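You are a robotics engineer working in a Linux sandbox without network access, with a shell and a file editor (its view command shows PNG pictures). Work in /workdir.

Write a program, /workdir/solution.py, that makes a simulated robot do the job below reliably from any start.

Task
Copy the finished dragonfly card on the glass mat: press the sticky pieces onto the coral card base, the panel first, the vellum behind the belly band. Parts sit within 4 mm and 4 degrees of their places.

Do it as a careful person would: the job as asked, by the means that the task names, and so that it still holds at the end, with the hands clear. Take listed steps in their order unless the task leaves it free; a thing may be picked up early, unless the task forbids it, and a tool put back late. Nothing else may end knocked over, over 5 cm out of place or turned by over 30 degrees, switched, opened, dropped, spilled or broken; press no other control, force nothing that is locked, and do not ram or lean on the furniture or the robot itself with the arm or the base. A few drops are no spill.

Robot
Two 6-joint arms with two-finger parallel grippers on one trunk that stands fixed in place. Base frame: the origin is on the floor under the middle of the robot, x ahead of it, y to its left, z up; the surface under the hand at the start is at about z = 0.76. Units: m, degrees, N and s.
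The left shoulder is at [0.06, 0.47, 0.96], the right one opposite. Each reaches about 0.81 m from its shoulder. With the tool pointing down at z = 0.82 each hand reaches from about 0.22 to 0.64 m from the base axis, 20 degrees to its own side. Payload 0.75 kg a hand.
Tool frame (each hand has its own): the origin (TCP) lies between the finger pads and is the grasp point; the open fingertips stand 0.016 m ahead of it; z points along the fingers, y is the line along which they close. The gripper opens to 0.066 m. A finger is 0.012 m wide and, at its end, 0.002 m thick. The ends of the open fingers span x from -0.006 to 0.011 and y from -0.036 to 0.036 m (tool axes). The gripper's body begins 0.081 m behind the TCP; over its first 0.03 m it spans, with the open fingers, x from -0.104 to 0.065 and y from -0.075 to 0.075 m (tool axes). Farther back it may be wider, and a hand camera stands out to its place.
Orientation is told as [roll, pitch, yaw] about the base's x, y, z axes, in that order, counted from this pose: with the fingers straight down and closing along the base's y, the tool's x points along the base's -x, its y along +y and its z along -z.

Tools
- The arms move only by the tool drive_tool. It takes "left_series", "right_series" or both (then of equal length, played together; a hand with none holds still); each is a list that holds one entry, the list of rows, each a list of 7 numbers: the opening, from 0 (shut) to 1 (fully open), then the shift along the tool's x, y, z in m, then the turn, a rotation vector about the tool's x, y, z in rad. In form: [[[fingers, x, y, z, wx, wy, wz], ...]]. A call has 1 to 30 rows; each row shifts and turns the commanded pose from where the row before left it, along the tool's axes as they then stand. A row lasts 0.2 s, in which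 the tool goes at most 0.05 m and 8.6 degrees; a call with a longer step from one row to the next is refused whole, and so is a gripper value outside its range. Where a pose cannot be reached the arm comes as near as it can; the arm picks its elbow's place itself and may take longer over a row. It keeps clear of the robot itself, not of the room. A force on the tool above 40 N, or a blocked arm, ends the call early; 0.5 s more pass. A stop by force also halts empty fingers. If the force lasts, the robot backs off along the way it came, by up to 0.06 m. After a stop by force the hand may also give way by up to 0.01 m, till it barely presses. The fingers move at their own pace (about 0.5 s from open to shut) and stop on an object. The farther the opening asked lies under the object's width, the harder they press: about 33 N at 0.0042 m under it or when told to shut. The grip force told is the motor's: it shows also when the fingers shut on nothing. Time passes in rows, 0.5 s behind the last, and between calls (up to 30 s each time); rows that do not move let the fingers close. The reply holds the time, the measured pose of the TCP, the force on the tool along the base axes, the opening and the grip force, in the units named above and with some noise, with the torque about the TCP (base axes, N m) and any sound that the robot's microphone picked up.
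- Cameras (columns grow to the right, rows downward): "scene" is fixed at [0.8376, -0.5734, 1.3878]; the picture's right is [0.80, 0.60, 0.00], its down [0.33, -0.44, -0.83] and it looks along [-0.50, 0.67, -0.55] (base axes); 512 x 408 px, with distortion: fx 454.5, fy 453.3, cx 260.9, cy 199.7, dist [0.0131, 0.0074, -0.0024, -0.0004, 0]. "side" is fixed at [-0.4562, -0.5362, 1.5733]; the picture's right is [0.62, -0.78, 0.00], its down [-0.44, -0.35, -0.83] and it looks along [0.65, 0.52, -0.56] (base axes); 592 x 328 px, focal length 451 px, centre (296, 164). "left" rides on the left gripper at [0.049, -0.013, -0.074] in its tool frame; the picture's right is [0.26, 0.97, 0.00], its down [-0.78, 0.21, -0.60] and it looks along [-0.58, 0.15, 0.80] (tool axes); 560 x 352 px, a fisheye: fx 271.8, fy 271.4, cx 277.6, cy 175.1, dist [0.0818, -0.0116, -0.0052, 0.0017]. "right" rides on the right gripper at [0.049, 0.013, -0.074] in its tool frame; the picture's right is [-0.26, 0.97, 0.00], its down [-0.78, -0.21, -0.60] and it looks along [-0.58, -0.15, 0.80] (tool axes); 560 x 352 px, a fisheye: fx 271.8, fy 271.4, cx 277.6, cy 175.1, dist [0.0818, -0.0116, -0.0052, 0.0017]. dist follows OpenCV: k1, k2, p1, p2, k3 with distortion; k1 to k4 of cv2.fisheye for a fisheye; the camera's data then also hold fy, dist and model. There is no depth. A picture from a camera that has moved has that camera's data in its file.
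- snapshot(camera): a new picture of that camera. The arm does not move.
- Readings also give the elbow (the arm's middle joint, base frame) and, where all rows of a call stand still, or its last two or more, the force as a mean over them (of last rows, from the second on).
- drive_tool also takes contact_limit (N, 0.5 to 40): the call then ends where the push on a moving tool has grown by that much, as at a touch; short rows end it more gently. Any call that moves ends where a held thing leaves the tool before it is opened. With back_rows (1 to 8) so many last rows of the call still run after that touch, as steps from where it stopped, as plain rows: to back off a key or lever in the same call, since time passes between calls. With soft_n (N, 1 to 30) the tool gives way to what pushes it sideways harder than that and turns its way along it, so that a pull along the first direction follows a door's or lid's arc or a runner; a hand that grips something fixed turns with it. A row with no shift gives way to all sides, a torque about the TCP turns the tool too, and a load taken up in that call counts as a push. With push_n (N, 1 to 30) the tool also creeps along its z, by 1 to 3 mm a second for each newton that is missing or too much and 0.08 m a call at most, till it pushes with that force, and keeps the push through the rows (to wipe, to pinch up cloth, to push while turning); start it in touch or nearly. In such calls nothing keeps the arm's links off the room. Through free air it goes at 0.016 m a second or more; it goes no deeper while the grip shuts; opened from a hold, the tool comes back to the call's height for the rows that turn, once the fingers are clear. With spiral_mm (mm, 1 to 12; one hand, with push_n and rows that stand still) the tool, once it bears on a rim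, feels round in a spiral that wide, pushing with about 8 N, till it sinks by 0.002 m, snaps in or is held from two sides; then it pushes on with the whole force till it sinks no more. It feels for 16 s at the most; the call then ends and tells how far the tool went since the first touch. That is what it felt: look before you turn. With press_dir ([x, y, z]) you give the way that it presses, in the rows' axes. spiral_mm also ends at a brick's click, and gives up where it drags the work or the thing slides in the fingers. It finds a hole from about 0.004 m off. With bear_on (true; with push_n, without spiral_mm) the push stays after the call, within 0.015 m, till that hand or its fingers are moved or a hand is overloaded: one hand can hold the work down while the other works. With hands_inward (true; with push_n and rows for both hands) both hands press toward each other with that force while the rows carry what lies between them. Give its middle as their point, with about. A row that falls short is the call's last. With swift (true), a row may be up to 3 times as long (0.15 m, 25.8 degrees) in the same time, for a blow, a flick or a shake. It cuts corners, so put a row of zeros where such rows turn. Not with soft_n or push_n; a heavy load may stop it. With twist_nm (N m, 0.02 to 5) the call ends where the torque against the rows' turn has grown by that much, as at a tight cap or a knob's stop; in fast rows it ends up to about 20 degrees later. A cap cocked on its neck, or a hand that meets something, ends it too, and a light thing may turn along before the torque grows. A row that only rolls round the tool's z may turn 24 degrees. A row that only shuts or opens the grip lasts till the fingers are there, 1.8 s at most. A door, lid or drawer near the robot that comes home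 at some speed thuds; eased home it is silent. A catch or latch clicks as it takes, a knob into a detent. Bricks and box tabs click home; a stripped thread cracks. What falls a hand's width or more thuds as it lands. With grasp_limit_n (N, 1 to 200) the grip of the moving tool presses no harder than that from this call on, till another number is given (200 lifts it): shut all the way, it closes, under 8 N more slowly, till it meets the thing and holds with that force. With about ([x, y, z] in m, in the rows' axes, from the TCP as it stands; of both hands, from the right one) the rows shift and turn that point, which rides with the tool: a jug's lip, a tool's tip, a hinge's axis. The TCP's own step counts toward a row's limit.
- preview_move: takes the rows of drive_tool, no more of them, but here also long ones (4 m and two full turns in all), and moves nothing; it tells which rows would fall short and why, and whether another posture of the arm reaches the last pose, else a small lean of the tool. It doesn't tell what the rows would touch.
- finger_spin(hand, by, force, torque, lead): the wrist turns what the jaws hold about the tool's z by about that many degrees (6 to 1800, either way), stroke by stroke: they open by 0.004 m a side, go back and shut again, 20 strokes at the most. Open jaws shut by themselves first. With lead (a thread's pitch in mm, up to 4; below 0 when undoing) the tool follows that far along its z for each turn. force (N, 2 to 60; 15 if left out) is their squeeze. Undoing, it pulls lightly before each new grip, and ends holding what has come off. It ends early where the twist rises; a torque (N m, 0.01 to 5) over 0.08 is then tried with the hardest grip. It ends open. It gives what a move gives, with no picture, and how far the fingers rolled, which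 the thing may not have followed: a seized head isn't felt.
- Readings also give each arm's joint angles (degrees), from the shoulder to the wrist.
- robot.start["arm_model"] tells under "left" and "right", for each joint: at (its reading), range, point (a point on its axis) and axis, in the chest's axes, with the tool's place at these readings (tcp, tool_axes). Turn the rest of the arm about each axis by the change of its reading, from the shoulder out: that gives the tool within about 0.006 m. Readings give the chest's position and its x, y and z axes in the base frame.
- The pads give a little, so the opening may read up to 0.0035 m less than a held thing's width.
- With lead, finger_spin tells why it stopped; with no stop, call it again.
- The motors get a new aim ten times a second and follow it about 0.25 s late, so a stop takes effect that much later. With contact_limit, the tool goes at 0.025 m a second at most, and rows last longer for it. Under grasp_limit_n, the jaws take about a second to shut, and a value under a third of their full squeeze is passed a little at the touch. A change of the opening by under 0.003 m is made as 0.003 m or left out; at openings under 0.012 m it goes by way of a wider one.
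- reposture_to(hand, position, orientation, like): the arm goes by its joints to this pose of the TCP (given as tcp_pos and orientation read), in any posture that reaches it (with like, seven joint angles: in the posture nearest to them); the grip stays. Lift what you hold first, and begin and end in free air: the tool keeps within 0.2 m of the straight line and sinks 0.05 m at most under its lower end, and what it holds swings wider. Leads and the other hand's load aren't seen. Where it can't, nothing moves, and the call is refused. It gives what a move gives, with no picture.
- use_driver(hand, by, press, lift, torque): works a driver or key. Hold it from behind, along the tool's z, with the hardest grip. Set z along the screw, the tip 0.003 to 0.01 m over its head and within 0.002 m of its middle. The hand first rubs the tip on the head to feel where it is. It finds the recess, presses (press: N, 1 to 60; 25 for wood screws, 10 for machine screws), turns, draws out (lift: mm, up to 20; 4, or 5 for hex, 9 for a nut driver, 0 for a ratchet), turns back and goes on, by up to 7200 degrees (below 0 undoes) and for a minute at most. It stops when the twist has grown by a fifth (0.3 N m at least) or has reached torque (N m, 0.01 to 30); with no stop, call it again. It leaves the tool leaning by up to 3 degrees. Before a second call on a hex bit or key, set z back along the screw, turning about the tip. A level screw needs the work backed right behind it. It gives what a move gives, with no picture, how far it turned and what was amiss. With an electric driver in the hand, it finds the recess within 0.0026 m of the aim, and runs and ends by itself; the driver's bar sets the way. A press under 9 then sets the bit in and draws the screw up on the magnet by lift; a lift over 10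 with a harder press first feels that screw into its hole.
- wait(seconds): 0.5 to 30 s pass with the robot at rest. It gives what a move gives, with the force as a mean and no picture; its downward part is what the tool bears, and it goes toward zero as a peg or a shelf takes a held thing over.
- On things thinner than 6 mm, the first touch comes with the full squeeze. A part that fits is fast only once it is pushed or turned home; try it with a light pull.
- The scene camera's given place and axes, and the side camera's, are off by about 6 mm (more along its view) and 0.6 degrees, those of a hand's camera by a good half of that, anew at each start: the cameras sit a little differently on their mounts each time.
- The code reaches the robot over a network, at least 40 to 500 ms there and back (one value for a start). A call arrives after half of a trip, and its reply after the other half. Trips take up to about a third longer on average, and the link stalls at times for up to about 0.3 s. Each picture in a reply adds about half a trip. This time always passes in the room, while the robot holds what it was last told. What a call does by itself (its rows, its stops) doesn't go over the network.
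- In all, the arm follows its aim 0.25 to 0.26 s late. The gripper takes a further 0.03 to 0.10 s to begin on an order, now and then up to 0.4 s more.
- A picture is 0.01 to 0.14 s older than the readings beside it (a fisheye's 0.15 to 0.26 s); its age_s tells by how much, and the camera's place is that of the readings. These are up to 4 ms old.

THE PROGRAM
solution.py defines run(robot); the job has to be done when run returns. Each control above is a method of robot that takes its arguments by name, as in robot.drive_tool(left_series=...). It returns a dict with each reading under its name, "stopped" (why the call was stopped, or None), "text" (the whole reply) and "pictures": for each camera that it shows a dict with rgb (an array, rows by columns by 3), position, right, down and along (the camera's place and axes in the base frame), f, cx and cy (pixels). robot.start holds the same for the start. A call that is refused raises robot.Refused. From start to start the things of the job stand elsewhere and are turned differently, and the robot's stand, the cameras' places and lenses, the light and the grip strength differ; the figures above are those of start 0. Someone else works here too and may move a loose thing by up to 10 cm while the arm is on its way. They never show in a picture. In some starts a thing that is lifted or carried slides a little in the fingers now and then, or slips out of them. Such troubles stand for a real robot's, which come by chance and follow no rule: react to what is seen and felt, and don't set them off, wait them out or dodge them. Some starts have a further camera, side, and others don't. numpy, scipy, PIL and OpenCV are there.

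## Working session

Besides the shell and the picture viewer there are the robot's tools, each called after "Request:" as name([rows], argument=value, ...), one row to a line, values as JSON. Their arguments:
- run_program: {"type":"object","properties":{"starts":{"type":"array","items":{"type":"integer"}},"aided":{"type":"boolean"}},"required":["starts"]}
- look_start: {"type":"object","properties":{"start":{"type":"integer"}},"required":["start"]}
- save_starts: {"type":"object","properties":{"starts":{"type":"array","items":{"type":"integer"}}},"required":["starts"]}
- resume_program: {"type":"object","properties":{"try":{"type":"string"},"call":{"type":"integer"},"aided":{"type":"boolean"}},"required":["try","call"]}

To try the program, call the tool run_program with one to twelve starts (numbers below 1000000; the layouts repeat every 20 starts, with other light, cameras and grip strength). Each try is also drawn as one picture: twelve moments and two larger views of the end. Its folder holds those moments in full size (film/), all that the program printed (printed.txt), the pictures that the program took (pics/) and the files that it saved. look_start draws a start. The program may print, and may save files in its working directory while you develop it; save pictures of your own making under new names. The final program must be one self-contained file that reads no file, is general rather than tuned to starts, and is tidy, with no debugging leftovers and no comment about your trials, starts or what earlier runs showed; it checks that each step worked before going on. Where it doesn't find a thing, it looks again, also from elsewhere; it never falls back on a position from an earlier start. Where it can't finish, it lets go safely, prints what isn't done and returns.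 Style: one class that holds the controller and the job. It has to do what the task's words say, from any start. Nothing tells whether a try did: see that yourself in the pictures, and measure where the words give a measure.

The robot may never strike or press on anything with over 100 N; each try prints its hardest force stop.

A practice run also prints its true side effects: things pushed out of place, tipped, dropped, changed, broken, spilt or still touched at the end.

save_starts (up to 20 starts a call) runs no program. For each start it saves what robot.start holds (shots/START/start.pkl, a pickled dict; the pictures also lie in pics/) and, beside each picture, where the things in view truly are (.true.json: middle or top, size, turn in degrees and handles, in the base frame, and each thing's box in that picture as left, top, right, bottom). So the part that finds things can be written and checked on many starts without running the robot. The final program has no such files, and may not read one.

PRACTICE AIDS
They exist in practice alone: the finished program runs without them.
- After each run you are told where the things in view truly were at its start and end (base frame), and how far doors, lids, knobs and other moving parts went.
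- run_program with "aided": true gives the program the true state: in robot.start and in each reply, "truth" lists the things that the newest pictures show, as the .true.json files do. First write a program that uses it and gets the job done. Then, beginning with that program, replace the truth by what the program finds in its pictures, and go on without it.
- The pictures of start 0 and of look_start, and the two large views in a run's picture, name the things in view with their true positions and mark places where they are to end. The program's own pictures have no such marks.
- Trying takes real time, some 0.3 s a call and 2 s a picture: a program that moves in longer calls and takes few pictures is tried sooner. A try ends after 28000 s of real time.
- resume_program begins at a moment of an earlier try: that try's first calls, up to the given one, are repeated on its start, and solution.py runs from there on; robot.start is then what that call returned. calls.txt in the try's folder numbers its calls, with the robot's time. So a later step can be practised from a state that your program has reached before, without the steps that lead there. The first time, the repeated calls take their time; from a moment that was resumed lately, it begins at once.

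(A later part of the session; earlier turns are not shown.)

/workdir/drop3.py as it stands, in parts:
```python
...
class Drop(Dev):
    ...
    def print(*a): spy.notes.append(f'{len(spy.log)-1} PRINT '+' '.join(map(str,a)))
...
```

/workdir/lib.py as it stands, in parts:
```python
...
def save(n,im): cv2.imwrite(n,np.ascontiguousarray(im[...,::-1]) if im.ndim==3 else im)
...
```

Request:
run_program(starts=[136,137,138,139,140,141,142,143,144,145,146,147])

```text
start 136: the program ran to its end; ended at 1014 s after 459 calls; force stops 0; side effects: none; picture: runs/068_start136/film.png
truly, at the start (base frame, m): embossed coral panel middle [0.366, 0.215, 0.799], turned -95.0 degrees; vellum strip middle [0.284, -0.253, 0.782], turned -90.0 degrees; pearled belly band middle [0.339, -0.253, 0.783], turned -90.0 degrees; sentiment label middle [0.394, -0.308, 0.783], turned -90.0 degrees; die-cut butterfly middle [0.309, -0.351, 0.784], turned -90.0 degrees; small dragonfly middle [0.443, -0.305, 0.784], turned -90.0 degrees; large dragonfly middle [0.414, -0.201, 0.784], turned -90.0 degrees; yellow blending tool middle [0.56, -0.355, 0.796], turned -90.0 degrees; wooden stamp middle [0.535, -0.455, 0.772], turned -82.0 degrees; topper board middle [0.359, -0.253, 0.771], turned -90.0 degrees; coral card base middle [0.385, 0.0, 0.777], turned -90.0 degrees; card platform middle [0.385, 0.0, 0.769], turned -90.0 degrees; wooden stamp middle [0.6, -0.44, 0.772], turned -96.0 degrees; pink blending tool middle [0.63, -0.355, 0.796], turned -90.0 degrees; coral dye pad lid middle [0.617, -0.242, 0.778], turned -65.0 degrees; panel board middle [0.366, 0.215, 0.779], turned -95.0 degrees
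truly, at the end (base frame, m): embossed coral panel middle [0.384, -0.002, 0.779], turned -89.0 degrees; vellum strip middle [0.337, -0.003, 0.78], turned -89.0 degrees; pearled belly band middle [0.34, -0.001, 0.781], turned -90.0 degrees; sentiment label middle [0.434, -0.037, 0.781], turned -89.0 degrees; die-cut butterfly middle [0.442, 0.029, 0.782], turned -89.0 degrees; small dragonfly middle [0.395, -0.033, 0.782], turned -90.0 degrees; large dragonfly middle [0.356, 0.027, 0.783], turned -89.0 degrees; panel board middle [0.366, 0.215, 0.779], turned -95.0 degrees; topper board middle [0.36, -0.253, 0.771], turned -90.0 degrees; pink dye pad lid middle [0.6, -0.205, 0.778], turned -65.0 degrees; coral card base middle [0.384, -0.001, 0.777], turned -90.0 degrees; yellow blending tool middle [0.56, -0.355, 0.796], turned -90.0 degrees; pink dye ink pad middle [0.6, -0.205, 0.773], turned -65.0 degrees; card platform middle [0.385, -0.002, 0.769], turned -90.0 degrees; coral dye pad lid middle [0.617, -0.242, 0.778], turned -65.0 degrees; coral dye ink pad middle [0.617, -0.242, 0.773], turned -65.0 degrees
truly, parts that move: peach card blank front turns from 0 (shut) to 178 (open) degrees: 2.4 at the start, 2.4 to 2.4 on the way, 2.4 at the end; orange card flap turns from 0 (shut) to 178 (open) degrees: -0 at the start, -0 to -0 on the way, -0 at the end; leaf folder flap turns from 0 (shut) to 178 (open) degrees: -0 at the start, -0 to -0 on the way, -0 at the end; dragonfly greeting card front turns from 0 (shut) to 178 (open) degrees: -0 at the start, -0 to -0 on the way, -0 at the end
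The card is finished.

start 137: the program ran to its end; ended at 924 s after 479 calls; force stops 0; side effects: none; picture: runs/068_start137/film.png
truly, at the start (base frame, m): embossed coral panel middle [0.367, 0.274, 0.799], turned -90.0 degrees; vellum strip middle [0.287, -0.173, 0.782], turned -83.0 degrees; pearled belly band middle [0.341, -0.166, 0.783], turned -83.0 degrees; sentiment label middle [0.402, -0.215, 0.783], turned -83.0 degrees; die-cut butterfly middle [0.323, -0.268, 0.784], turned -83.0 degrees; small dragonfly middle [0.451, -0.206, 0.784], turned -83.0 degrees; large dragonfly middle [0.411, -0.106, 0.784], turned -83.0 degrees; coral card base middle [0.385, 0.1, 0.777], turned -90.0 degrees; card platform middle [0.385, 0.1, 0.769], turned -90.0 degrees; panel board middle [0.367, 0.274, 0.779], turned -90.0 degrees; topper board middle [0.361, -0.164, 0.771], turned -83.0 degrees; yellow blending tool middle [0.56, -0.255, 0.796], turned -90.0 degrees; orange card flap middle [0.635, 0.026, 0.768], turned to -0.0 degrees (shut 0.0, open 178.0); pink dye pad lid middle [0.593, -0.107, 0.778], turned -65.0 degrees; pink dye ink pad middle [0.593, -0.107, 0.773], turned -65.0 degrees; coral dye pad lid middle [0.61, -0.144, 0.778], turned -65.0 degrees
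truly, at the end (base frame, m): embossed coral panel middle [0.387, 0.098, 0.779], turned -88.0 degrees; vellum strip middle [0.34, 0.099, 0.78], turned -90.0 degrees; pearled belly band middle [0.341, 0.099, 0.781], turned -90.0 degrees; sentiment label middle [0.435, 0.064, 0.781], turned -90.0 degrees; die-cut butterfly middle [0.443, 0.128, 0.782], turned -89.0 degrees; small dragonfly middle [0.397, 0.065, 0.782], turned -90.0 degrees; large dragonfly middle [0.359, 0.127, 0.783], turned -90.0 degrees; topper board middle [0.357, -0.163, 0.771], turned -83.0 degrees; panel board middle [0.367, 0.274, 0.779], turned -90.0 degrees; coral card base middle [0.385, 0.098, 0.777], turned -90.0 degrees; pink dye pad lid middle [0.593, -0.107, 0.778], turned -65.0 degrees; card platform middle [0.385, 0.099, 0.769], turned -90.0 degrees; yellow blending tool middle [0.56, -0.255, 0.796], turned -90.0 degrees; pink dye ink pad middle [0.593, -0.107, 0.773], turned -65.0 degrees; coral dye pad lid middle [0.61, -0.144, 0.778], turned -65.0 degrees; coral dye ink pad middle [0.61, -0.144, 0.773], turned -65.0 degrees
truly, parts that move: orange card flap turns from 0 (shut) to 178 (open) degrees: -0 at the start, -0 to -0 on the way, -0 at the end; leaf folder flap turns from 0 (shut) to 178 (open) degrees: -0 at the start, -0 to -0 on the way, -0 at the end; flower folder flap turns from 0 (shut) to 178 (open) degrees: -0 at the start, -0 to -0 on the way, -0 at the end; dragonfly greeting card front turns from 0 (shut) to 178 (open) degrees: -0 at the start, -0 to -0 on the way, -0 at the end
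The card is finished.

start 138: the program ran to its end; ended at 896 s after 473 calls; force stops 0; side effects: none; picture: runs/068_start138/film.png
truly, at the start (base frame, m): embossed coral panel middle [0.371, 0.234, 0.799], turned -102.0 degrees; vellum strip middle [0.316, -0.27, 0.782], turned -90.0 degrees; pearled belly band middle [0.371, -0.27, 0.783], turned -90.0 degrees; sentiment label middle [0.426, -0.326, 0.783], turned -90.0 degrees; die-cut butterfly middle [0.34, -0.368, 0.784], turned -90.0 degrees; small dragonfly middle [0.475, -0.324, 0.784], turned -90.0 degrees; large dragonfly middle [0.447, -0.219, 0.784], turned -90.0 degrees; coral card base middle [0.385, 0.0, 0.777], turned -90.0 degrees; card platform middle [0.385, 0.0, 0.769], turned -90.0 degrees; panel board middle [0.371, 0.234, 0.779], turned -102.0 degrees; topper board middle [0.391, -0.27, 0.771], turned -90.0 degrees; orange card flap middle [0.636, -0.084, 0.768], turned to -0.0 degrees (shut 0.0, open 178.0); pink dye pad lid middle [0.591, -0.215, 0.778], turned -66.0 degrees; pink dye ink pad middle [0.591, -0.215, 0.773], turned -66.0 degrees; yellow blending tool middle [0.56, -0.355, 0.796], turned -90.0 degrees; dragonfly greeting card front middle [0.697, 0.041, 0.771], turned to -0.0 degrees (shut 0.0, open 178.0)
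truly, at the end (base frame, m): embossed coral panel middle [0.386, -0.002, 0.779], turned -89.0 degrees; vellum strip middle [0.341, -0.002, 0.78], turned -90.0 degrees; pearled belly band middle [0.343, -0.003, 0.781], turned -90.0 degrees; sentiment label middle [0.434, -0.036, 0.781], turned -90.0 degrees; die-cut butterfly middle [0.442, 0.028, 0.782], turned -90.0 degrees; small dragonfly middle [0.396, -0.034, 0.782], turned -89.0 degrees; large dragonfly middle [0.357, 0.028, 0.783], turned -90.0 degrees; panel board middle [0.371, 0.234, 0.779], turned -102.0 degrees; topper board middle [0.389, -0.269, 0.771], turned -91.0 degrees; coral card base middle [0.385, -0.002, 0.777], turned -90.0 degrees; pink dye pad lid middle [0.591, -0.215, 0.778], turned -66.0 degrees; card platform middle [0.385, -0.001, 0.769], turned -90.0 degrees; pink dye ink pad middle [0.591, -0.215, 0.773], turned -66.0 degrees; yellow blending tool middle [0.56, -0.355, 0.796], turned -90.0 degrees; coral dye pad lid middle [0.608, -0.253, 0.778], turned -66.0 degrees; coral dye ink pad middle [0.608, -0.253, 0.773], turned -66.0 degrees
truly, parts that move: orange card flap turns from 0 (shut) to 178 (open) degrees: -0 at the start, -0 to -0 on the way, -0 at the end; dragonfly greeting card front turns from 0 (shut) to 178 (open) degrees: -0 at the start, -0 to -0 on the way, -0 at the end; peach card blank front turns from 0 (shut) to 178 (open) degrees: 2.4 at the start, 2.4 to 2.4 on the way, 2.4 at the end; leaf folder flap turns from 0 (shut) to 178 (open) degrees: -0 at the start, -0 to -0 on the way, -0 at the end; flower folder flap turns from 0 (shut) to 178 (open) degrees: -0 at the start, -0 to -0 on the way, -0 at the end
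The card is finished.

start 139: the program ran to its end; ended at 863 s after 449 calls; force stops 0; side effects: none; picture: runs/068_start139/film.png
truly, at the start (base frame, m): embossed coral panel middle [0.351, 0.301, 0.799], turned -87.0 degrees; vellum strip middle [0.291, -0.188, 0.782], turned -84.0 degrees; pearled belly band middle [0.346, -0.183, 0.783], turned -84.0 degrees; sentiment label middle [0.406, -0.232, 0.783], turned -84.0 degrees; die-cut butterfly middle [0.326, -0.284, 0.784], turned -84.0 degrees; small dragonfly middle [0.455, -0.225, 0.784], turned -84.0 degrees; large dragonfly middle [0.417, -0.124, 0.784], turned -84.0 degrees; topper board middle [0.366, -0.181, 0.771], turned -84.0 degrees; coral card base middle [0.385, 0.1, 0.777], turned -90.0 degrees; card platform middle [0.385, 0.1, 0.769], turned -90.0 degrees; panel board middle [0.351, 0.301, 0.779], turned -87.0 degrees; yellow blending tool middle [0.56, -0.255, 0.796], turned -90.0 degrees; pink dye pad lid middle [0.589, -0.107, 0.778], turned -66.0 degrees; pink dye ink pad middle [0.589, -0.107, 0.773], turned -66.0 degrees; coral dye pad lid middle [0.606, -0.144, 0.778], turned -66.0 degrees; wooden stamp middle [0.535, -0.355, 0.772], turned -82.0 degrees
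truly, at the end (base frame, m): embossed coral panel middle [0.386, 0.097, 0.779], turned -89.0 degrees; vellum strip middle [0.34, 0.097, 0.78], turned -90.0 degrees; pearled belly band middle [0.342, 0.099, 0.781], turned -90.0 degrees; sentiment label middle [0.434, 0.064, 0.781], turned -90.0 degrees; die-cut butterfly middle [0.442, 0.13, 0.782], turned -89.0 degrees; small dragonfly middle [0.398, 0.066, 0.782], turned -90.0 degrees; large dragonfly middle [0.357, 0.127, 0.783], turned -90.0 degrees; panel board middle [0.351, 0.301, 0.779], turned -87.0 degrees; topper board middle [0.369, -0.181, 0.771], turned -84.0 degrees; pink dye pad lid middle [0.589, -0.107, 0.778], turned -66.0 degrees; coral card base middle [0.385, 0.098, 0.777], turned -90.0 degrees; pink dye ink pad middle [0.589, -0.107, 0.773], turned -66.0 degrees; yellow blending tool middle [0.56, -0.255, 0.796], turned -90.0 degrees; card platform middle [0.385, 0.098, 0.769], turned -90.0 degrees; coral dye pad lid middle [0.606, -0.144, 0.778], turned -66.0 degrees; coral dye ink pad middle [0.606, -0.144, 0.773], turned -66.0 degrees
truly, parts that move: leaf folder flap turns from 0 (shut) to 178 (open) degrees: -0 at the start, -0 to -0 on the way, -0 at the end; flower folder flap turns from 0 (shut) to 178 (open) degrees: -0 at the start, -0 to -0 on the way, -0 at the end; orange card flap turns from 0 (shut) to 178 (open) degrees: -0 at the start, -0 to -0 on the way, -0 at the end; dragonfly greeting card front turns from 0 (shut) to 178 (open) degrees: -0 at the start, -0 to -0 on the way, -0 at the end; peach card blank front turns from 0 (shut) to 178 (open) degrees: 2.4 at the start, 2.4 to 2.4 on the way, 2.4 at the end
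The card is finished.

start 140: the program ran to its end; ended at 982 s after 469 calls; force stops 0; side effects: none; picture: runs/068_start140/film.png
truly, at the start (base frame, m): embossed coral panel middle [0.377, 0.284, 0.799], turned -90.0 degrees; vellum strip middle [0.296, -0.127, 0.782], turned -95.0 degrees; pearled belly band middle [0.351, -0.132, 0.783], turned -95.0 degrees; sentiment label middle [0.401, -0.192, 0.783], turned -95.0 degrees; die-cut butterfly middle [0.312, -0.227, 0.784], turned -95.0 degrees; small dragonfly middle [0.45, -0.194, 0.784], turned -95.0 degrees; large dragonfly middle [0.432, -0.088, 0.784], turned -95.0 degrees; coral card base middle [0.385, 0.1, 0.777], turned -90.0 degrees; card platform middle [0.385, 0.1, 0.769], turned -90.0 degrees; panel board middle [0.377, 0.284, 0.779], turned -90.0 degrees; topper board middle [0.371, -0.134, 0.771], turned -95.0 degrees; yellow blending tool middle [0.56, -0.255, 0.796], turned -90.0 degrees; pink dye pad lid middle [0.586, -0.105, 0.778], turned -67.0 degrees; pink dye ink pad middle [0.586, -0.105, 0.773], turned -67.0 degrees; orange card flap middle [0.634, 0.026, 0.768], turned to -0.0 degrees (shut 0.0, open 178.0); coral dye pad lid middle [0.602, -0.142, 0.778], turned -67.0 degrees
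truly, at the end (base frame, m): embossed coral panel middle [0.384, 0.097, 0.779], turned -90.0 degrees; vellum strip middle [0.34, 0.098, 0.78], turned -90.0 degrees; pearled belly band middle [0.342, 0.098, 0.781], turned -90.0 degrees; sentiment label middle [0.434, 0.064, 0.781], turned -90.0 degrees; die-cut butterfly middle [0.442, 0.128, 0.782], turned -89.0 degrees; small dragonfly middle [0.397, 0.066, 0.782], turned -90.0 degrees; large dragonfly middle [0.358, 0.127, 0.783], turned -90.0 degrees; topper board middle [0.372, -0.133, 0.771], turned -95.0 degrees; panel board middle [0.377, 0.284, 0.779], turned -90.0 degrees; coral card base middle [0.385, 0.098, 0.777], turned -90.0 degrees; pink dye pad lid middle [0.586, -0.105, 0.778], turned -67.0 degrees; card platform middle [0.385, 0.099, 0.769], turned -90.0 degrees; pink dye ink pad middle [0.586, -0.105, 0.773], turned -67.0 degrees; yellow blending tool middle [0.56, -0.255, 0.796], turned -90.0 degrees; coral dye pad lid middle [0.602, -0.142, 0.778], turned -67.0 degrees; coral dye ink pad middle [0.602, -0.142, 0.773], turned -67.0 degrees
truly, parts that move: orange card flap turns from 0 (shut) to 178 (open) degrees: -0 at the start, -0 to -0 on the way, -0 at the end; leaf folder flap turns from 0 (shut) to 178 (open) degrees: -0 at the start, -0 to -0 on the way, -0 at the end; peach card blank front turns from 0 (shut) to 178 (open) degrees: 2.4 at the start, 2.4 to 2.4 on the way, 2.4 at the end; flower folder flap turns from 0 (shut) to 178 (open) degrees: -0 at the start, -0 to -0 on the way, -0 at the end; dragonfly greeting card front turns from 0 (shut) to 178 (open) degrees: -0 at the start, -0 to -0 on the way, -0 at the end
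The card is finished.

start 141: the program ran to its end; ended at 995 s after 472 calls; force stops 0; side effects: none; picture: runs/068_start141/film.png
truly, at the start (base frame, m): embossed coral panel middle [0.385, 0.287, 0.799], turned -83.0 degrees; vellum strip middle [0.281, -0.165, 0.782], turned -86.0 degrees; pearled belly band middle [0.336, -0.161, 0.783], turned -86.0 degrees; sentiment label middle [0.395, -0.212, 0.783], turned -86.0 degrees; die-cut butterfly middle [0.313, -0.261, 0.784], turned -86.0 degrees; small dragonfly middle [0.444, -0.206, 0.784], turned -86.0 degrees; large dragonfly middle [0.408, -0.104, 0.784], turned -86.0 degrees; coral card base middle [0.385, 0.1, 0.777], turned -90.0 degrees; card platform middle [0.385, 0.1, 0.769], turned -90.0 degrees; panel board middle [0.385, 0.287, 0.779], turned -83.0 degrees; topper board middle [0.356, -0.159, 0.771], turned -86.0 degrees; yellow blending tool middle [0.56, -0.255, 0.796], turned -90.0 degrees; wooden stamp middle [0.535, -0.355, 0.772], turned -82.0 degrees; pink dye pad lid middle [0.591, -0.115, 0.778], turned -67.0 degrees; coral dye pad lid middle [0.607, -0.152, 0.778], turned -67.0 degrees; pink dye ink pad middle [0.591, -0.115, 0.773], turned -67.0 degrees
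truly, at the end (base frame, m): embossed coral panel middle [0.386, 0.097, 0.779], turned -91.0 degrees; vellum strip middle [0.34, 0.097, 0.78], turned -90.0 degrees; pearled belly band middle [0.341, 0.1, 0.781], turned -90.0 degrees; sentiment label middle [0.433, 0.065, 0.781], turned -90.0 degrees; die-cut butterfly middle [0.442, 0.129, 0.782], turned -89.0 degrees; small dragonfly middle [0.397, 0.066, 0.782], turned -89.0 degrees; large dragonfly middle [0.356, 0.126, 0.783], turned -90.0 degrees; topper board middle [0.356, -0.158, 0.771], turned -86.0 degrees; panel board middle [0.385, 0.287, 0.779], turned -83.0 degrees; coral card base middle [0.386, 0.098, 0.777], turned -90.0 degrees; pink dye pad lid middle [0.591, -0.115, 0.778], turned -67.0 degrees; card platform middle [0.385, 0.099, 0.769], turned -90.0 degrees; pink dye ink pad middle [0.591, -0.115, 0.773], turned -67.0 degrees; yellow blending tool middle [0.56, -0.255, 0.796], turned -90.0 degrees; coral dye pad lid middle [0.607, -0.152, 0.778], turned -67.0 degrees; coral dye ink pad middle [0.607, -0.152, 0.773], turned -67.0 degrees
truly, parts that move: leaf folder flap turns from 0 (shut) to 178 (open) degrees: -0 at the start, -0 to -0 on the way, -0 at the end; orange card flap turns from 0 (shut) to 178 (open) degrees: -0 at the start, -0 to -0 on the way, -0 at the end; flower folder flap turns from 0 (shut) to 178 (open) degrees: -0 at the start, -0 to -0 on the way, -0 at the end; peach card blank front turns from 0 (shut) to 178 (open) degrees: 2.4 at the start, 2.4 to 2.4 on the way, 2.4 at the end; dragonfly greeting card front turns from 0 (shut) to 178 (open) degrees: -0 at the start, -0 to -0 on the way, -0 at the end
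Working on the butterfly: the card was not where it had been.
The card is finished.

start 142: the program ran to its end; ended at 1035 s after 502 calls; force stops 0; side effects: none; picture: runs/068_start142/film.png
truly, at the start (base frame, m): embossed coral panel middle [0.349, 0.212, 0.799], turned -92.0 degrees; vellum strip middle [0.289, -0.234, 0.782], turned -91.0 degrees; pearled belly band middle [0.344, -0.235, 0.783], turned -91.0 degrees; sentiment label middle [0.398, -0.29, 0.783], turned -91.0 degrees; die-cut butterfly middle [0.312, -0.333, 0.784], turned -91.0 degrees; small dragonfly middle [0.447, -0.288, 0.784], turned -91.0 degrees; large dragonfly middle [0.42, -0.184, 0.784], turned -91.0 degrees; coral card base middle [0.385, 0.0, 0.777], turned -90.0 degrees; card platform middle [0.385, 0.0, 0.769], turned -90.0 degrees; topper board middle [0.364, -0.235, 0.771], turned -91.0 degrees; panel board middle [0.349, 0.212, 0.779], turned -92.0 degrees; yellow blending tool middle [0.56, -0.355, 0.796], turned -90.0 degrees; wooden stamp middle [0.535, -0.455, 0.772], turned -82.0 degrees; pink dye pad lid middle [0.584, -0.213, 0.778], turned -66.0 degrees; coral dye pad lid middle [0.6, -0.25, 0.778], turned -66.0 degrees; pink blending tool middle [0.63, -0.355, 0.796], turned -90.0 degrees
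truly, at the end (base frame, m): embossed coral panel middle [0.384, -0.002, 0.779], turned -88.0 degrees; vellum strip middle [0.34, -0.001, 0.78], turned -90.0 degrees; pearled belly band middle [0.341, -0.001, 0.781], turned -90.0 degrees; sentiment label middle [0.433, -0.036, 0.781], turned -90.0 degrees; die-cut butterfly middle [0.442, 0.029, 0.782], turned -89.0 degrees; small dragonfly middle [0.395, -0.035, 0.782], turned -90.0 degrees; large dragonfly middle [0.357, 0.025, 0.783], turned -89.0 degrees; topper board middle [0.364, -0.235, 0.771], turned -91.0 degrees; panel board middle [0.349, 0.212, 0.779], turned -92.0 degrees; pink dye pad lid middle [0.584, -0.213, 0.778], turned -66.0 degrees; coral card base middle [0.384, -0.002, 0.777], turned -90.0 degrees; pink dye ink pad middle [0.584, -0.213, 0.773], turned -66.0 degrees; yellow blending tool middle [0.56, -0.355, 0.796], turned -90.0 degrees; card platform middle [0.385, -0.002, 0.769], turned -90.0 degrees; coral dye pad lid middle [0.6, -0.25, 0.778], turned -66.0 degrees; coral dye ink pad middle [0.6, -0.25, 0.773], turned -66.0 degrees
truly, parts that move: leaf folder flap turns from 0 (shut) to 178 (open) degrees: -0 at the start, -0 to -0 on the way, -0 at the end; peach card blank front turns from 0 (shut) to 178 (open) degrees: 2.4 at the start, 2.4 to 2.4 on the way, 2.4 at the end; orange card flap turns from 0 (shut) to 178 (open) degrees: -0 at the start, -0 to -0 on the way, -0 at the end; dragonfly greeting card front turns from 0 (shut) to 178 (open) degrees: -0 at the start, -0 to -0 on the way, -0 at the end
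Working on the band: stopped in row 14 (right hand): the held thing left the tool; the commanded pose is now the measured one.
Working on the small dragonfly: stopped in row 7 (right hand): the held thing left the tool; the commanded pose is now the measured one.
The card is finished.

start 143: the program ran to its end; ended at 883 s after 454 calls; force stops 0; side effects: none; picture: runs/068_start143/film.png
truly, at the start (base frame, m): embossed coral panel middle [0.361, 0.217, 0.799], turned -93.0 degrees; vellum strip middle [0.291, -0.24, 0.782], turned -82.0 degrees; pearled belly band middle [0.345, -0.233, 0.783], turned -82.0 degrees; sentiment label middle [0.407, -0.28, 0.783], turned -82.0 degrees; die-cut butterfly middle [0.329, -0.334, 0.784], turned -82.0 degrees; small dragonfly middle [0.455, -0.27, 0.784], turned -82.0 degrees; large dragonfly middle [0.413, -0.171, 0.784], turned -82.0 degrees; coral card base middle [0.385, 0.0, 0.777], turned -90.0 degrees; card platform middle [0.385, 0.0, 0.769], turned -90.0 degrees; topper board middle [0.365, -0.23, 0.771], turned -82.0 degrees; panel board middle [0.361, 0.217, 0.779], turned -93.0 degrees; yellow blending tool middle [0.56, -0.355, 0.796], turned -90.0 degrees; pink dye pad lid middle [0.584, -0.206, 0.778], turned -67.0 degrees; pink dye ink pad middle [0.584, -0.206, 0.773], turned -67.0 degrees; coral dye pad lid middle [0.6, -0.243, 0.778], turned -67.0 degrees; coral dye ink pad middle [0.6, -0.243, 0.773], turned -67.0 degrees
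truly, at the end (base frame, m): embossed coral panel middle [0.385, -0.002, 0.779], turned -89.0 degrees; vellum strip middle [0.34, -0.004, 0.78], turned -90.0 degrees; pearled belly band middle [0.341, -0.001, 0.781], turned -90.0 degrees; sentiment label middle [0.434, -0.037, 0.781], turned -90.0 degrees; die-cut butterfly middle [0.441, 0.029, 0.782], turned -89.0 degrees; small dragonfly middle [0.396, -0.034, 0.782], turned -90.0 degrees; large dragonfly middle [0.357, 0.026, 0.783], turned -90.0 degrees; panel board middle [0.361, 0.217, 0.779], turned -93.0 degrees; topper board middle [0.365, -0.228, 0.771], turned -82.0 degrees; pink dye pad lid middle [0.584, -0.206, 0.778], turned -67.0 degrees; coral card base middle [0.384, -0.002, 0.777], turned -90.0 degrees; pink dye ink pad middle [0.584, -0.206, 0.773], turned -67.0 degrees; card platform middle [0.385, -0.002, 0.769], turned -90.0 degrees; coral dye pad lid middle [0.6, -0.243, 0.778], turned -67.0 degrees; yellow blending tool middle [0.56, -0.355, 0.796], turned -90.0 degrees; coral dye ink pad middle [0.6, -0.243, 0.773], turned -67.0 degrees
truly, parts that move: orange card flap turns from 0 (shut) to 178 (open) degrees: -0 at the start, -0 to -0 on the way, -0 at the end; leaf folder flap turns from 0 (shut) to 178 (open) degrees: -0 at the start, -0 to -0 on the way, -0 at the end; peach card blank front turns from 0 (shut) to 178 (open) degrees: 2.4 at the start, 2.4 to 2.4 on the way, 2.4 at the end; dragonfly greeting card front turns from 0 (shut) to 178 (open) degrees: -0 at the start, -0 to -0 on the way, -0 at the end
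The card is finished.

start 144: the program ran to its end; ended at 938 s after 496 calls; force stops 0; side effects: none; picture: runs/068_start144/film.png
truly, at the start (base frame, m): embossed coral panel middle [0.421, 0.171, 0.799], turned -90.0 degrees; vellum strip middle [0.335, -0.246, 0.782], turned -92.0 degrees; pearled belly band middle [0.39, -0.248, 0.783], turned -92.0 degrees; sentiment label middle [0.443, -0.304, 0.783], turned -92.0 degrees; die-cut butterfly middle [0.357, -0.345, 0.784], turned -92.0 degrees; small dragonfly middle [0.492, -0.303, 0.784], turned -92.0 degrees; large dragonfly middle [0.467, -0.198, 0.784], turned -92.0 degrees; coral card base middle [0.435, 0.0, 0.777], turned -90.0 degrees; card platform middle [0.435, 0.0, 0.769], turned -90.0 degrees; panel board middle [0.421, 0.171, 0.779], turned -90.0 degrees; topper board middle [0.41, -0.248, 0.771], turned -92.0 degrees; yellow blending tool middle [0.61, -0.355, 0.796], turned -90.0 degrees; wooden stamp middle [0.585, -0.455, 0.772], turned -82.0 degrees; wooden stamp middle [0.65, -0.44, 0.772], turned -96.0 degrees; pink blending tool middle [0.68, -0.355, 0.796], turned -90.0 degrees; coral dye pad lid middle [0.667, -0.253, 0.778], turned -66.0 degrees
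truly, at the end (base frame, m): embossed coral panel middle [0.434, 0.0, 0.779], turned -89.0 degrees; vellum strip middle [0.39, -0.003, 0.78], turned -90.0 degrees; pearled belly band middle [0.39, -0.003, 0.781], turned -89.0 degrees; sentiment label middle [0.483, -0.036, 0.781], turned -90.0 degrees; die-cut butterfly middle [0.492, 0.028, 0.782], turned -89.0 degrees; small dragonfly middle [0.446, -0.033, 0.782], turned -88.0 degrees; large dragonfly middle [0.406, 0.027, 0.784], turned -90.0 degrees; topper board middle [0.41, -0.248, 0.771], turned -91.0 degrees; panel board middle [0.421, 0.172, 0.779], turned -90.0 degrees; coral card base middle [0.434, -0.002, 0.777], turned -90.0 degrees; card platform middle [0.435, -0.002, 0.769], turned -90.0 degrees; yellow blending tool middle [0.61, -0.355, 0.796], turned -90.0 degrees; pink dye pad lid middle [0.651, -0.215, 0.778], turned -66.0 degrees; pink dye ink pad middle [0.651, -0.215, 0.773], turned -66.0 degrees; coral dye pad lid middle [0.667, -0.253, 0.778], turned -66.0 degrees; coral dye ink pad middle [0.667, -0.253, 0.773], turned -66.0 degrees
truly, parts that move: orange card flap turns from 0 (shut) to 178 (open) degrees: -0 at the start, -0 to -0 on the way, -0 at the end; peach card blank front turns from 0 (shut) to 178 (open) degrees: 2.4 at the start, 2.4 to 2.4 on the way, 2.4 at the end; leaf folder flap turns from 0 (shut) to 178 (open) degrees: -0 at the start, -0 to -0 on the way, -0 at the end; flower folder flap turns from 0 (shut) to 178 (open) degrees: -0 at the start, -0 to -0 on the way, -0 at the end; dragonfly greeting card front turns from 0 (shut) to 178 (open) degrees: -0 at the start, -0 to -0 on the way, -0 at the end
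The card is finished.

start 145: the program ran to its end; ended at 894 s after 471 calls; force stops 0; side effects: none; picture: runs/068_start145/film.png
truly, at the start (base frame, m): embossed coral panel middle [0.362, 0.301, 0.799], turned -93.0 degrees; vellum strip middle [0.291, -0.137, 0.782], turned -91.0 degrees; pearled belly band middle [0.346, -0.138, 0.783], turned -91.0 degrees; sentiment label middle [0.4, -0.195, 0.783], turned -91.0 degrees; die-cut butterfly middle [0.314, -0.236, 0.784], turned -91.0 degrees; small dragonfly middle [0.449, -0.194, 0.784], turned -91.0 degrees; large dragonfly middle [0.424, -0.089, 0.784], turned -91.0 degrees; coral card base middle [0.385, 0.1, 0.777], turned -90.0 degrees; card platform middle [0.385, 0.1, 0.769], turned -90.0 degrees; panel board middle [0.362, 0.301, 0.779], turned -93.0 degrees; topper board middle [0.366, -0.139, 0.771], turned -91.0 degrees; leaf folder flap middle [0.65, 0.323, 0.769], turned to -0.0 degrees (shut 0.0, open 178.0); leaf embossing folder middle [0.65, 0.323, 0.767], turned -59.0 degrees; orange card flap middle [0.627, 0.009, 0.768], turned to -0.0 degrees (shut 0.0, open 178.0); dragonfly greeting card front middle [0.689, 0.133, 0.771], turned to -0.0 degrees (shut 0.0, open 178.0); dragonfly greeting card middle [0.689, 0.133, 0.769], turned -85.0 degrees
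truly, at the end (base frame, m): embossed coral panel middle [0.387, 0.098, 0.779], turned -90.0 degrees; vellum strip middle [0.341, 0.098, 0.78], turned -90.0 degrees; pearled belly band middle [0.341, 0.097, 0.781], turned -89.0 degrees; sentiment label middle [0.435, 0.064, 0.781], turned -90.0 degrees; die-cut butterfly middle [0.443, 0.129, 0.782], turned -89.0 degrees; small dragonfly middle [0.397, 0.065, 0.782], turned -90.0 degrees; large dragonfly middle [0.356, 0.125, 0.783], turned -90.0 degrees; topper board middle [0.366, -0.139, 0.771], turned -91.0 degrees; panel board middle [0.362, 0.301, 0.779], turned -93.0 degrees; pink dye pad lid middle [0.581, -0.122, 0.778], turned -66.0 degrees; coral card base middle [0.385, 0.098, 0.777], turned -90.0 degrees; pink dye ink pad middle [0.581, -0.122, 0.773], turned -66.0 degrees; card platform middle [0.385, 0.099, 0.769], turned -90.0 degrees; yellow blending tool middle [0.56, -0.255, 0.796], turned -90.0 degrees; coral dye pad lid middle [0.598, -0.159, 0.778], turned -66.0 degrees; pink blending tool middle [0.63, -0.255, 0.796], turned -90.0 degrees
truly, parts that move: leaf folder flap turns from 0 (shut) to 178 (open) degrees: -0 at the start, -0 to -0 on the way, -0 at the end; orange card flap turns from 0 (shut) to 178 (open) degrees: -0 at the start, -0 to -0 on the way, -0 at the end; dragonfly greeting card front turns from 0 (shut) to 178 (open) degrees: -0 at the start, -0 to -0 on the way, -0 at the end; flower folder flap turns from 0 (shut) to 178 (open) degrees: -0 at the start, -0 to -0 on the way, -0 at the end; peach card blank front turns from 0 (shut) to 178 (open) degrees: 2.4 at the start, 2.4 to 2.4 on the way, 2.4 at the end
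The card is finished.

start 146: the program ran to its end; ended at 1017 s after 441 calls; force stops 0; side effects: none; picture: runs/068_start146/film.png
truly, at the start (base frame, m): embossed coral panel middle [0.377, 0.312, 0.799], turned -90.0 degrees; vellum strip middle [0.284, -0.157, 0.782], turned -90.0 degrees; pearled belly band middle [0.339, -0.157, 0.783], turned -90.0 degrees; sentiment label middle [0.394, -0.212, 0.783], turned -90.0 degrees; die-cut butterfly middle [0.31, -0.255, 0.784], turned -90.0 degrees; small dragonfly middle [0.443, -0.209, 0.784], turned -90.0 degrees; large dragonfly middle [0.415, -0.105, 0.784], turned -90.0 degrees; topper board middle [0.359, -0.157, 0.771], turned -90.0 degrees; coral card base middle [0.385, 0.1, 0.777], turned -90.0 degrees; card platform middle [0.385, 0.1, 0.769], turned -90.0 degrees; yellow blending tool middle [0.56, -0.255, 0.796], turned -90.0 degrees; pink dye pad lid middle [0.594, -0.117, 0.778], turned -65.0 degrees; pink dye ink pad middle [0.594, -0.117, 0.773], turned -65.0 degrees; coral dye pad lid middle [0.611, -0.154, 0.778], turned -65.0 degrees; coral dye ink pad middle [0.611, -0.154, 0.773], turned -65.0 degrees; panel board middle [0.377, 0.312, 0.779], turned -90.0 degrees
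truly, at the end (base frame, m): embossed coral panel middle [0.385, 0.098, 0.779], turned -90.0 degrees; vellum strip middle [0.34, 0.098, 0.78], turned -90.0 degrees; pearled belly band middle [0.341, 0.099, 0.781], turned -90.0 degrees; sentiment label middle [0.433, 0.065, 0.781], turned -90.0 degrees; die-cut butterfly middle [0.442, 0.13, 0.782], turned -90.0 degrees; small dragonfly middle [0.397, 0.066, 0.782], turned -89.0 degrees; large dragonfly middle [0.357, 0.129, 0.783], turned -89.0 degrees; panel board middle [0.377, 0.312, 0.779], turned -90.0 degrees; topper board middle [0.358, -0.155, 0.771], turned -90.0 degrees; coral card base middle [0.385, 0.098, 0.777], turned -90.0 degrees; pink dye pad lid middle [0.594, -0.117, 0.778], turned -65.0 degrees; card platform middle [0.385, 0.098, 0.769], turned -90.0 degrees; yellow blending tool middle [0.56, -0.255, 0.796], turned -90.0 degrees; pink dye ink pad middle [0.594, -0.117, 0.773], turned -65.0 degrees; coral dye pad lid middle [0.611, -0.154, 0.778], turned -65.0 degrees; coral dye ink pad middle [0.611, -0.154, 0.773], turned -65.0 degrees
truly, parts that move: leaf folder flap turns from 0 (shut) to 178 (open) degrees: -0 at the start, -0 to -0 on the way, -0 at the end; orange card flap turns from 0 (shut) to 178 (open) degrees: -0 at the start, -0 to -0 on the way, -0 at the end; flower folder flap turns from 0 (shut) to 178 (open) degrees: -0 at the start, -0 to -0 on the way, -0 at the end; peach card blank front turns from 0 (shut) to 178 (open) degrees: 2.4 at the start, 2.4 to 2.4 on the way, 2.4 at the end; dragonfly greeting card front turns from 0 (shut) to 178 (open) degrees: -0 at the start, -0 to -0 on the way, -0 at the end
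The card is finished.

start 147: the program ran to its end; ended at 941 s after 510 calls; force stops 0; side effects: none; picture: runs/068_start147/film.png
truly, at the start (base frame, m): embossed coral panel middle [0.41, 0.285, 0.799], turned -99.0 degrees; vellum strip middle [0.341, -0.209, 0.782], turned -89.0 degrees; pearled belly band middle [0.396, -0.208, 0.783], turned -89.0 degrees; sentiment label middle [0.452, -0.262, 0.783], turned -89.0 degrees; die-cut butterfly middle [0.368, -0.307, 0.784], turned -89.0 degrees; small dragonfly middle [0.501, -0.259, 0.784], turned -89.0 degrees; large dragonfly middle [0.471, -0.155, 0.784], turned -89.0 degrees; coral card base middle [0.435, 0.05, 0.777], turned -90.0 degrees; card platform middle [0.435, 0.05, 0.769], turned -90.0 degrees; topper board middle [0.416, -0.207, 0.771], turned -89.0 degrees; panel board middle [0.41, 0.285, 0.779], turned -99.0 degrees; yellow blending tool middle [0.61, -0.305, 0.796], turned -90.0 degrees; wooden stamp middle [0.585, -0.405, 0.772], turned -82.0 degrees; pink blending tool middle [0.68, -0.305, 0.796], turned -90.0 degrees; wooden stamp middle [0.65, -0.39, 0.772], turned -96.0 degrees; coral dye pad lid middle [0.652, -0.194, 0.778], turned -68.0 degrees
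truly, at the end (base frame, m): embossed coral panel middle [0.435, 0.048, 0.779], turned -91.0 degrees; vellum strip middle [0.393, 0.048, 0.78], turned -90.0 degrees; pearled belly band middle [0.392, 0.048, 0.781], turned -90.0 degrees; sentiment label middle [0.483, 0.016, 0.781], turned -90.0 degrees; die-cut butterfly middle [0.492, 0.079, 0.782], turned -90.0 degrees; small dragonfly middle [0.447, 0.016, 0.782], turned -89.0 degrees; large dragonfly middle [0.408, 0.078, 0.783], turned -89.0 degrees; panel board middle [0.41, 0.286, 0.779], turned -99.0 degrees; topper board middle [0.416, -0.207, 0.771], turned -90.0 degrees; coral card base middle [0.435, 0.048, 0.777], turned -90.0 degrees; card platform middle [0.435, 0.049, 0.769], turned -90.0 degrees; pink dye pad lid middle [0.636, -0.156, 0.778], turned -68.0 degrees; yellow blending tool middle [0.61, -0.305, 0.796], turned -90.0 degrees; pink dye ink pad middle [0.636, -0.156, 0.773], turned -68.0 degrees; coral dye pad lid middle [0.652, -0.194, 0.778], turned -68.0 degrees; coral dye ink pad middle [0.652, -0.194, 0.773], turned -68.0 degrees
truly, parts that move: orange card flap turns from 0 (shut) to 178 (open) degrees: -0 at the start, -0 to -0 on the way, -0 at the end; dragonfly greeting card front turns from 0 (shut) to 178 (open) degrees: -0 at the start, -0 to -0 on the way, -0 at the end; leaf folder flap turns from 0 (shut) to 178 (open) degrees: -0 at the start, -0 to -0 on the way, -0 at the end; peach card blank front turns from 0 (shut) to 178 (open) degrees: 2.4 at the start, 2.4 to 2.4 on the way, 2.4 at the end; flower folder flap turns from 0 (shut) to 178 (open) degrees: -0 at the start, -0 to -0 on the way, -0 at the end
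The card is finished.
```

```bash
cd /workdir; cat > t111.py <<'E'
import numpy as np
T={'panel':(0,0),'vellum':(-44,0),'band':(-44,0),'label':(48.7,-34.2),'butterfly':(57.1,30.6),'small':(11.9,-32),'large':(-28.2,28.5)}
D={136:((384,-1),[(384,-2,89),(337,-3,89),(340,-1,90),(434,-37,89),(442,29,89),(395,-33,90),(356,27,89)]),
137:((385,98),[(387,98,88),(340,99,90),(341,99,90),(435,64,90),(443,128,89),(397,65,90),(359,127,90)]),
138:((385,-2),[(386,-2,89),(341,-2,90),(343,-3,90),(434,-36,90),(442,28,90),(396,-34,89),(357,28,90)]),
139:((385,98),[(386,97,89),(340,97,90),(342,99,90),(434,64,90),(442,130,89),(398,66,90),(357,127,90)]),
140:((385,98),[(384,97,90),(340,98,90),(342,98,90),(434,64,90),(442,128,89),(397,66,90),(358,127,90)]),
141:((386,98),[(386,97,91),(340,97,90),(341,100,90),(433,65,90),(442,129,89),(397,66,89),(356,126,90)]),
142:((384,-2),[(384,-2,88),(340,-1,90),(341,-1,90),(433,-36,90),(442,29,89),(395,-35,90),(357,25,89)]),
143:((384,-2),[(385,-2,89),(340,-4,90),(341,-1,90),(434,-37,90),(441,29,89),(396,-34,90),(357,26,90)]),
144:((434,-2),[(434,0,89),(390,-3,90),(390,-3,89),(483,-36,90),(492,28,89),(446,-33,88),(406,27,90)]),
145:((385,98),[(387,98,90),(341,98,90),(341,97,89),(435,64,90),(443,129,89),(397,65,90),(356,125,90)]),
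146:((385,98),[(385,98,90),(340,98,90),(341,99,90),(433,65,90),(442,130,90),(397,66,89),(357,129,89)]),
147:((435,48),[(435,48,91),(393,48,90),(392,48,90),(483,16,90),(492,79,90),(447,16,89),(408,78,89)])}
for s,(c,P) in D.items():
    m=[np.hypot(p[0]-c[0]-t[0],p[1]-c[1]-t[1]) for p,t in zip(P,T.values())]
    print(s,np.round(m,1),'max',round(max(m),1),list(T)[int(np.argmax(m))],'deg',max(abs(p[2]-90) for p in P))
E
python3 t111.py
python3 -c "
from PIL import Image,ImageDraw
import glob
W=Image.new('RGB',(1680,1408))
for i,s in enumerate(range(136,148)):
    f=sorted(glob.glob(f'runs/068_start{s}/pics/*_right.png'))[-1]
    im=Image.open(f).convert('RGB'); ImageDraw.Draw(im).text((5,5),str(s),fill=(255,255,0))
    W.paste(im,((i%3)*560,(i//3)*352))
W.save('v068.png')
"; cmp job.py solution.py && echo same
```

```text
136 [1.  3.6 0.  2.2 1.1 0.9 0.5] max 3.6 vellum deg 1
137 [2.  1.4 1.  1.3 1.1 1.  2.3] max 2.3 large deg 2
138 [1.  0.  2.2 0.4 0.6 0.9 1.5] max 2.2 band deg 1
139 [1.4 1.4 1.4 0.4 1.4 1.1 0.5] max 1.4 panel deg 1
140 [1.4 1.  1.  0.4 0.6 0.1 1.3] max 1.4 panel deg 1
141 [1.  2.2 2.2 2.1 1.2 0.9 1.9] max 2.2 vellum deg 1
142 [0.  1.  1.4 0.4 1.  1.3 1.9] max 1.9 large deg 2
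143 [1.  2.  1.4 1.5 0.4 0.1 1.3] max 2.0 vellum deg 1
144 [2.  1.  1.  0.4 1.1 1.  0.5] max 2.0 panel deg 2
145 [2.  0.  1.  1.3 1.  1.  1.7] max 2.0 panel deg 1
146 [0.  1.  1.  1.4 1.4 0.1 2.5] max 2.5 large deg 1
147 [0.  2.  1.  2.3 0.4 0.1 1.9] max 2.3 label deg 1
same
```

View /workdir/v068.png

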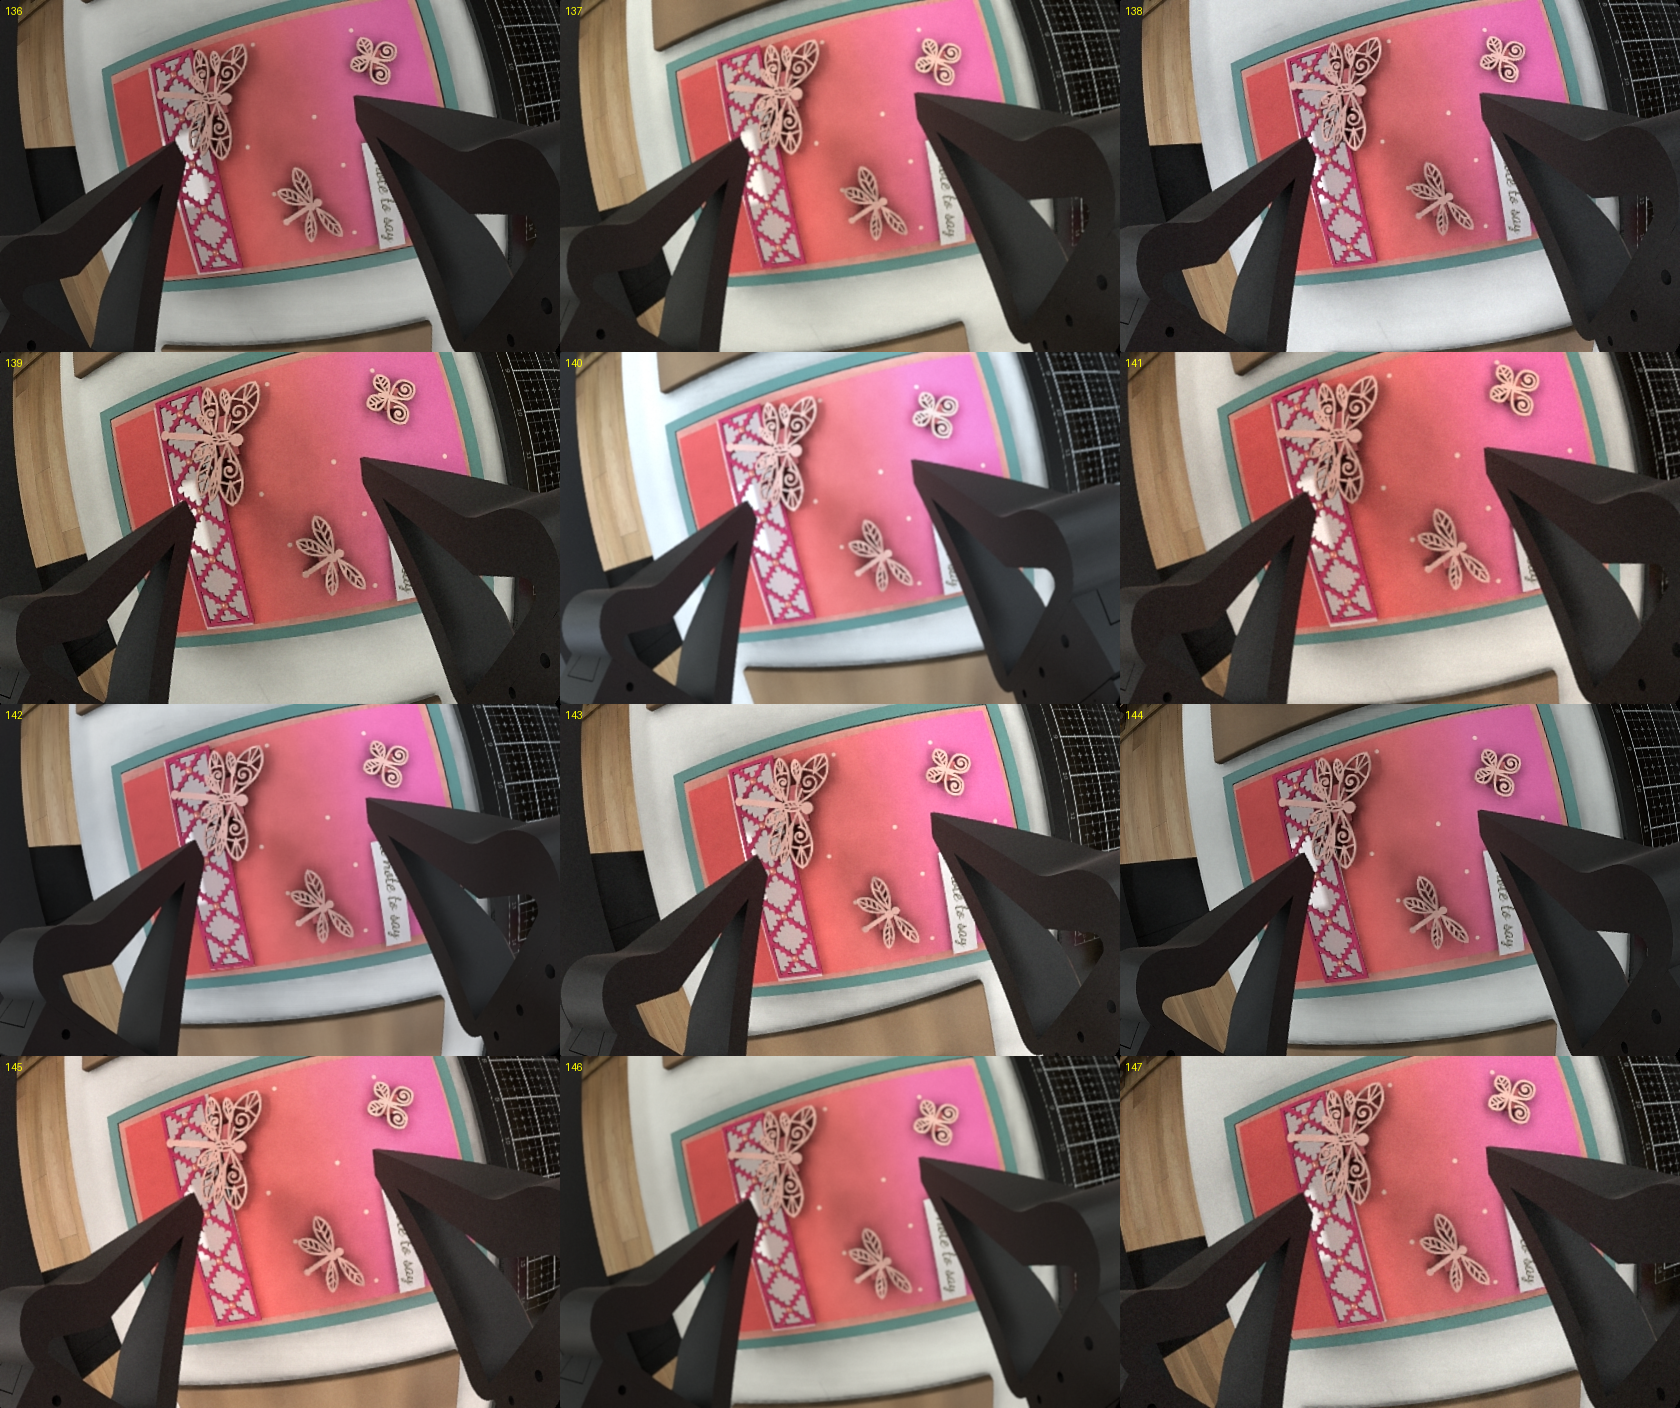

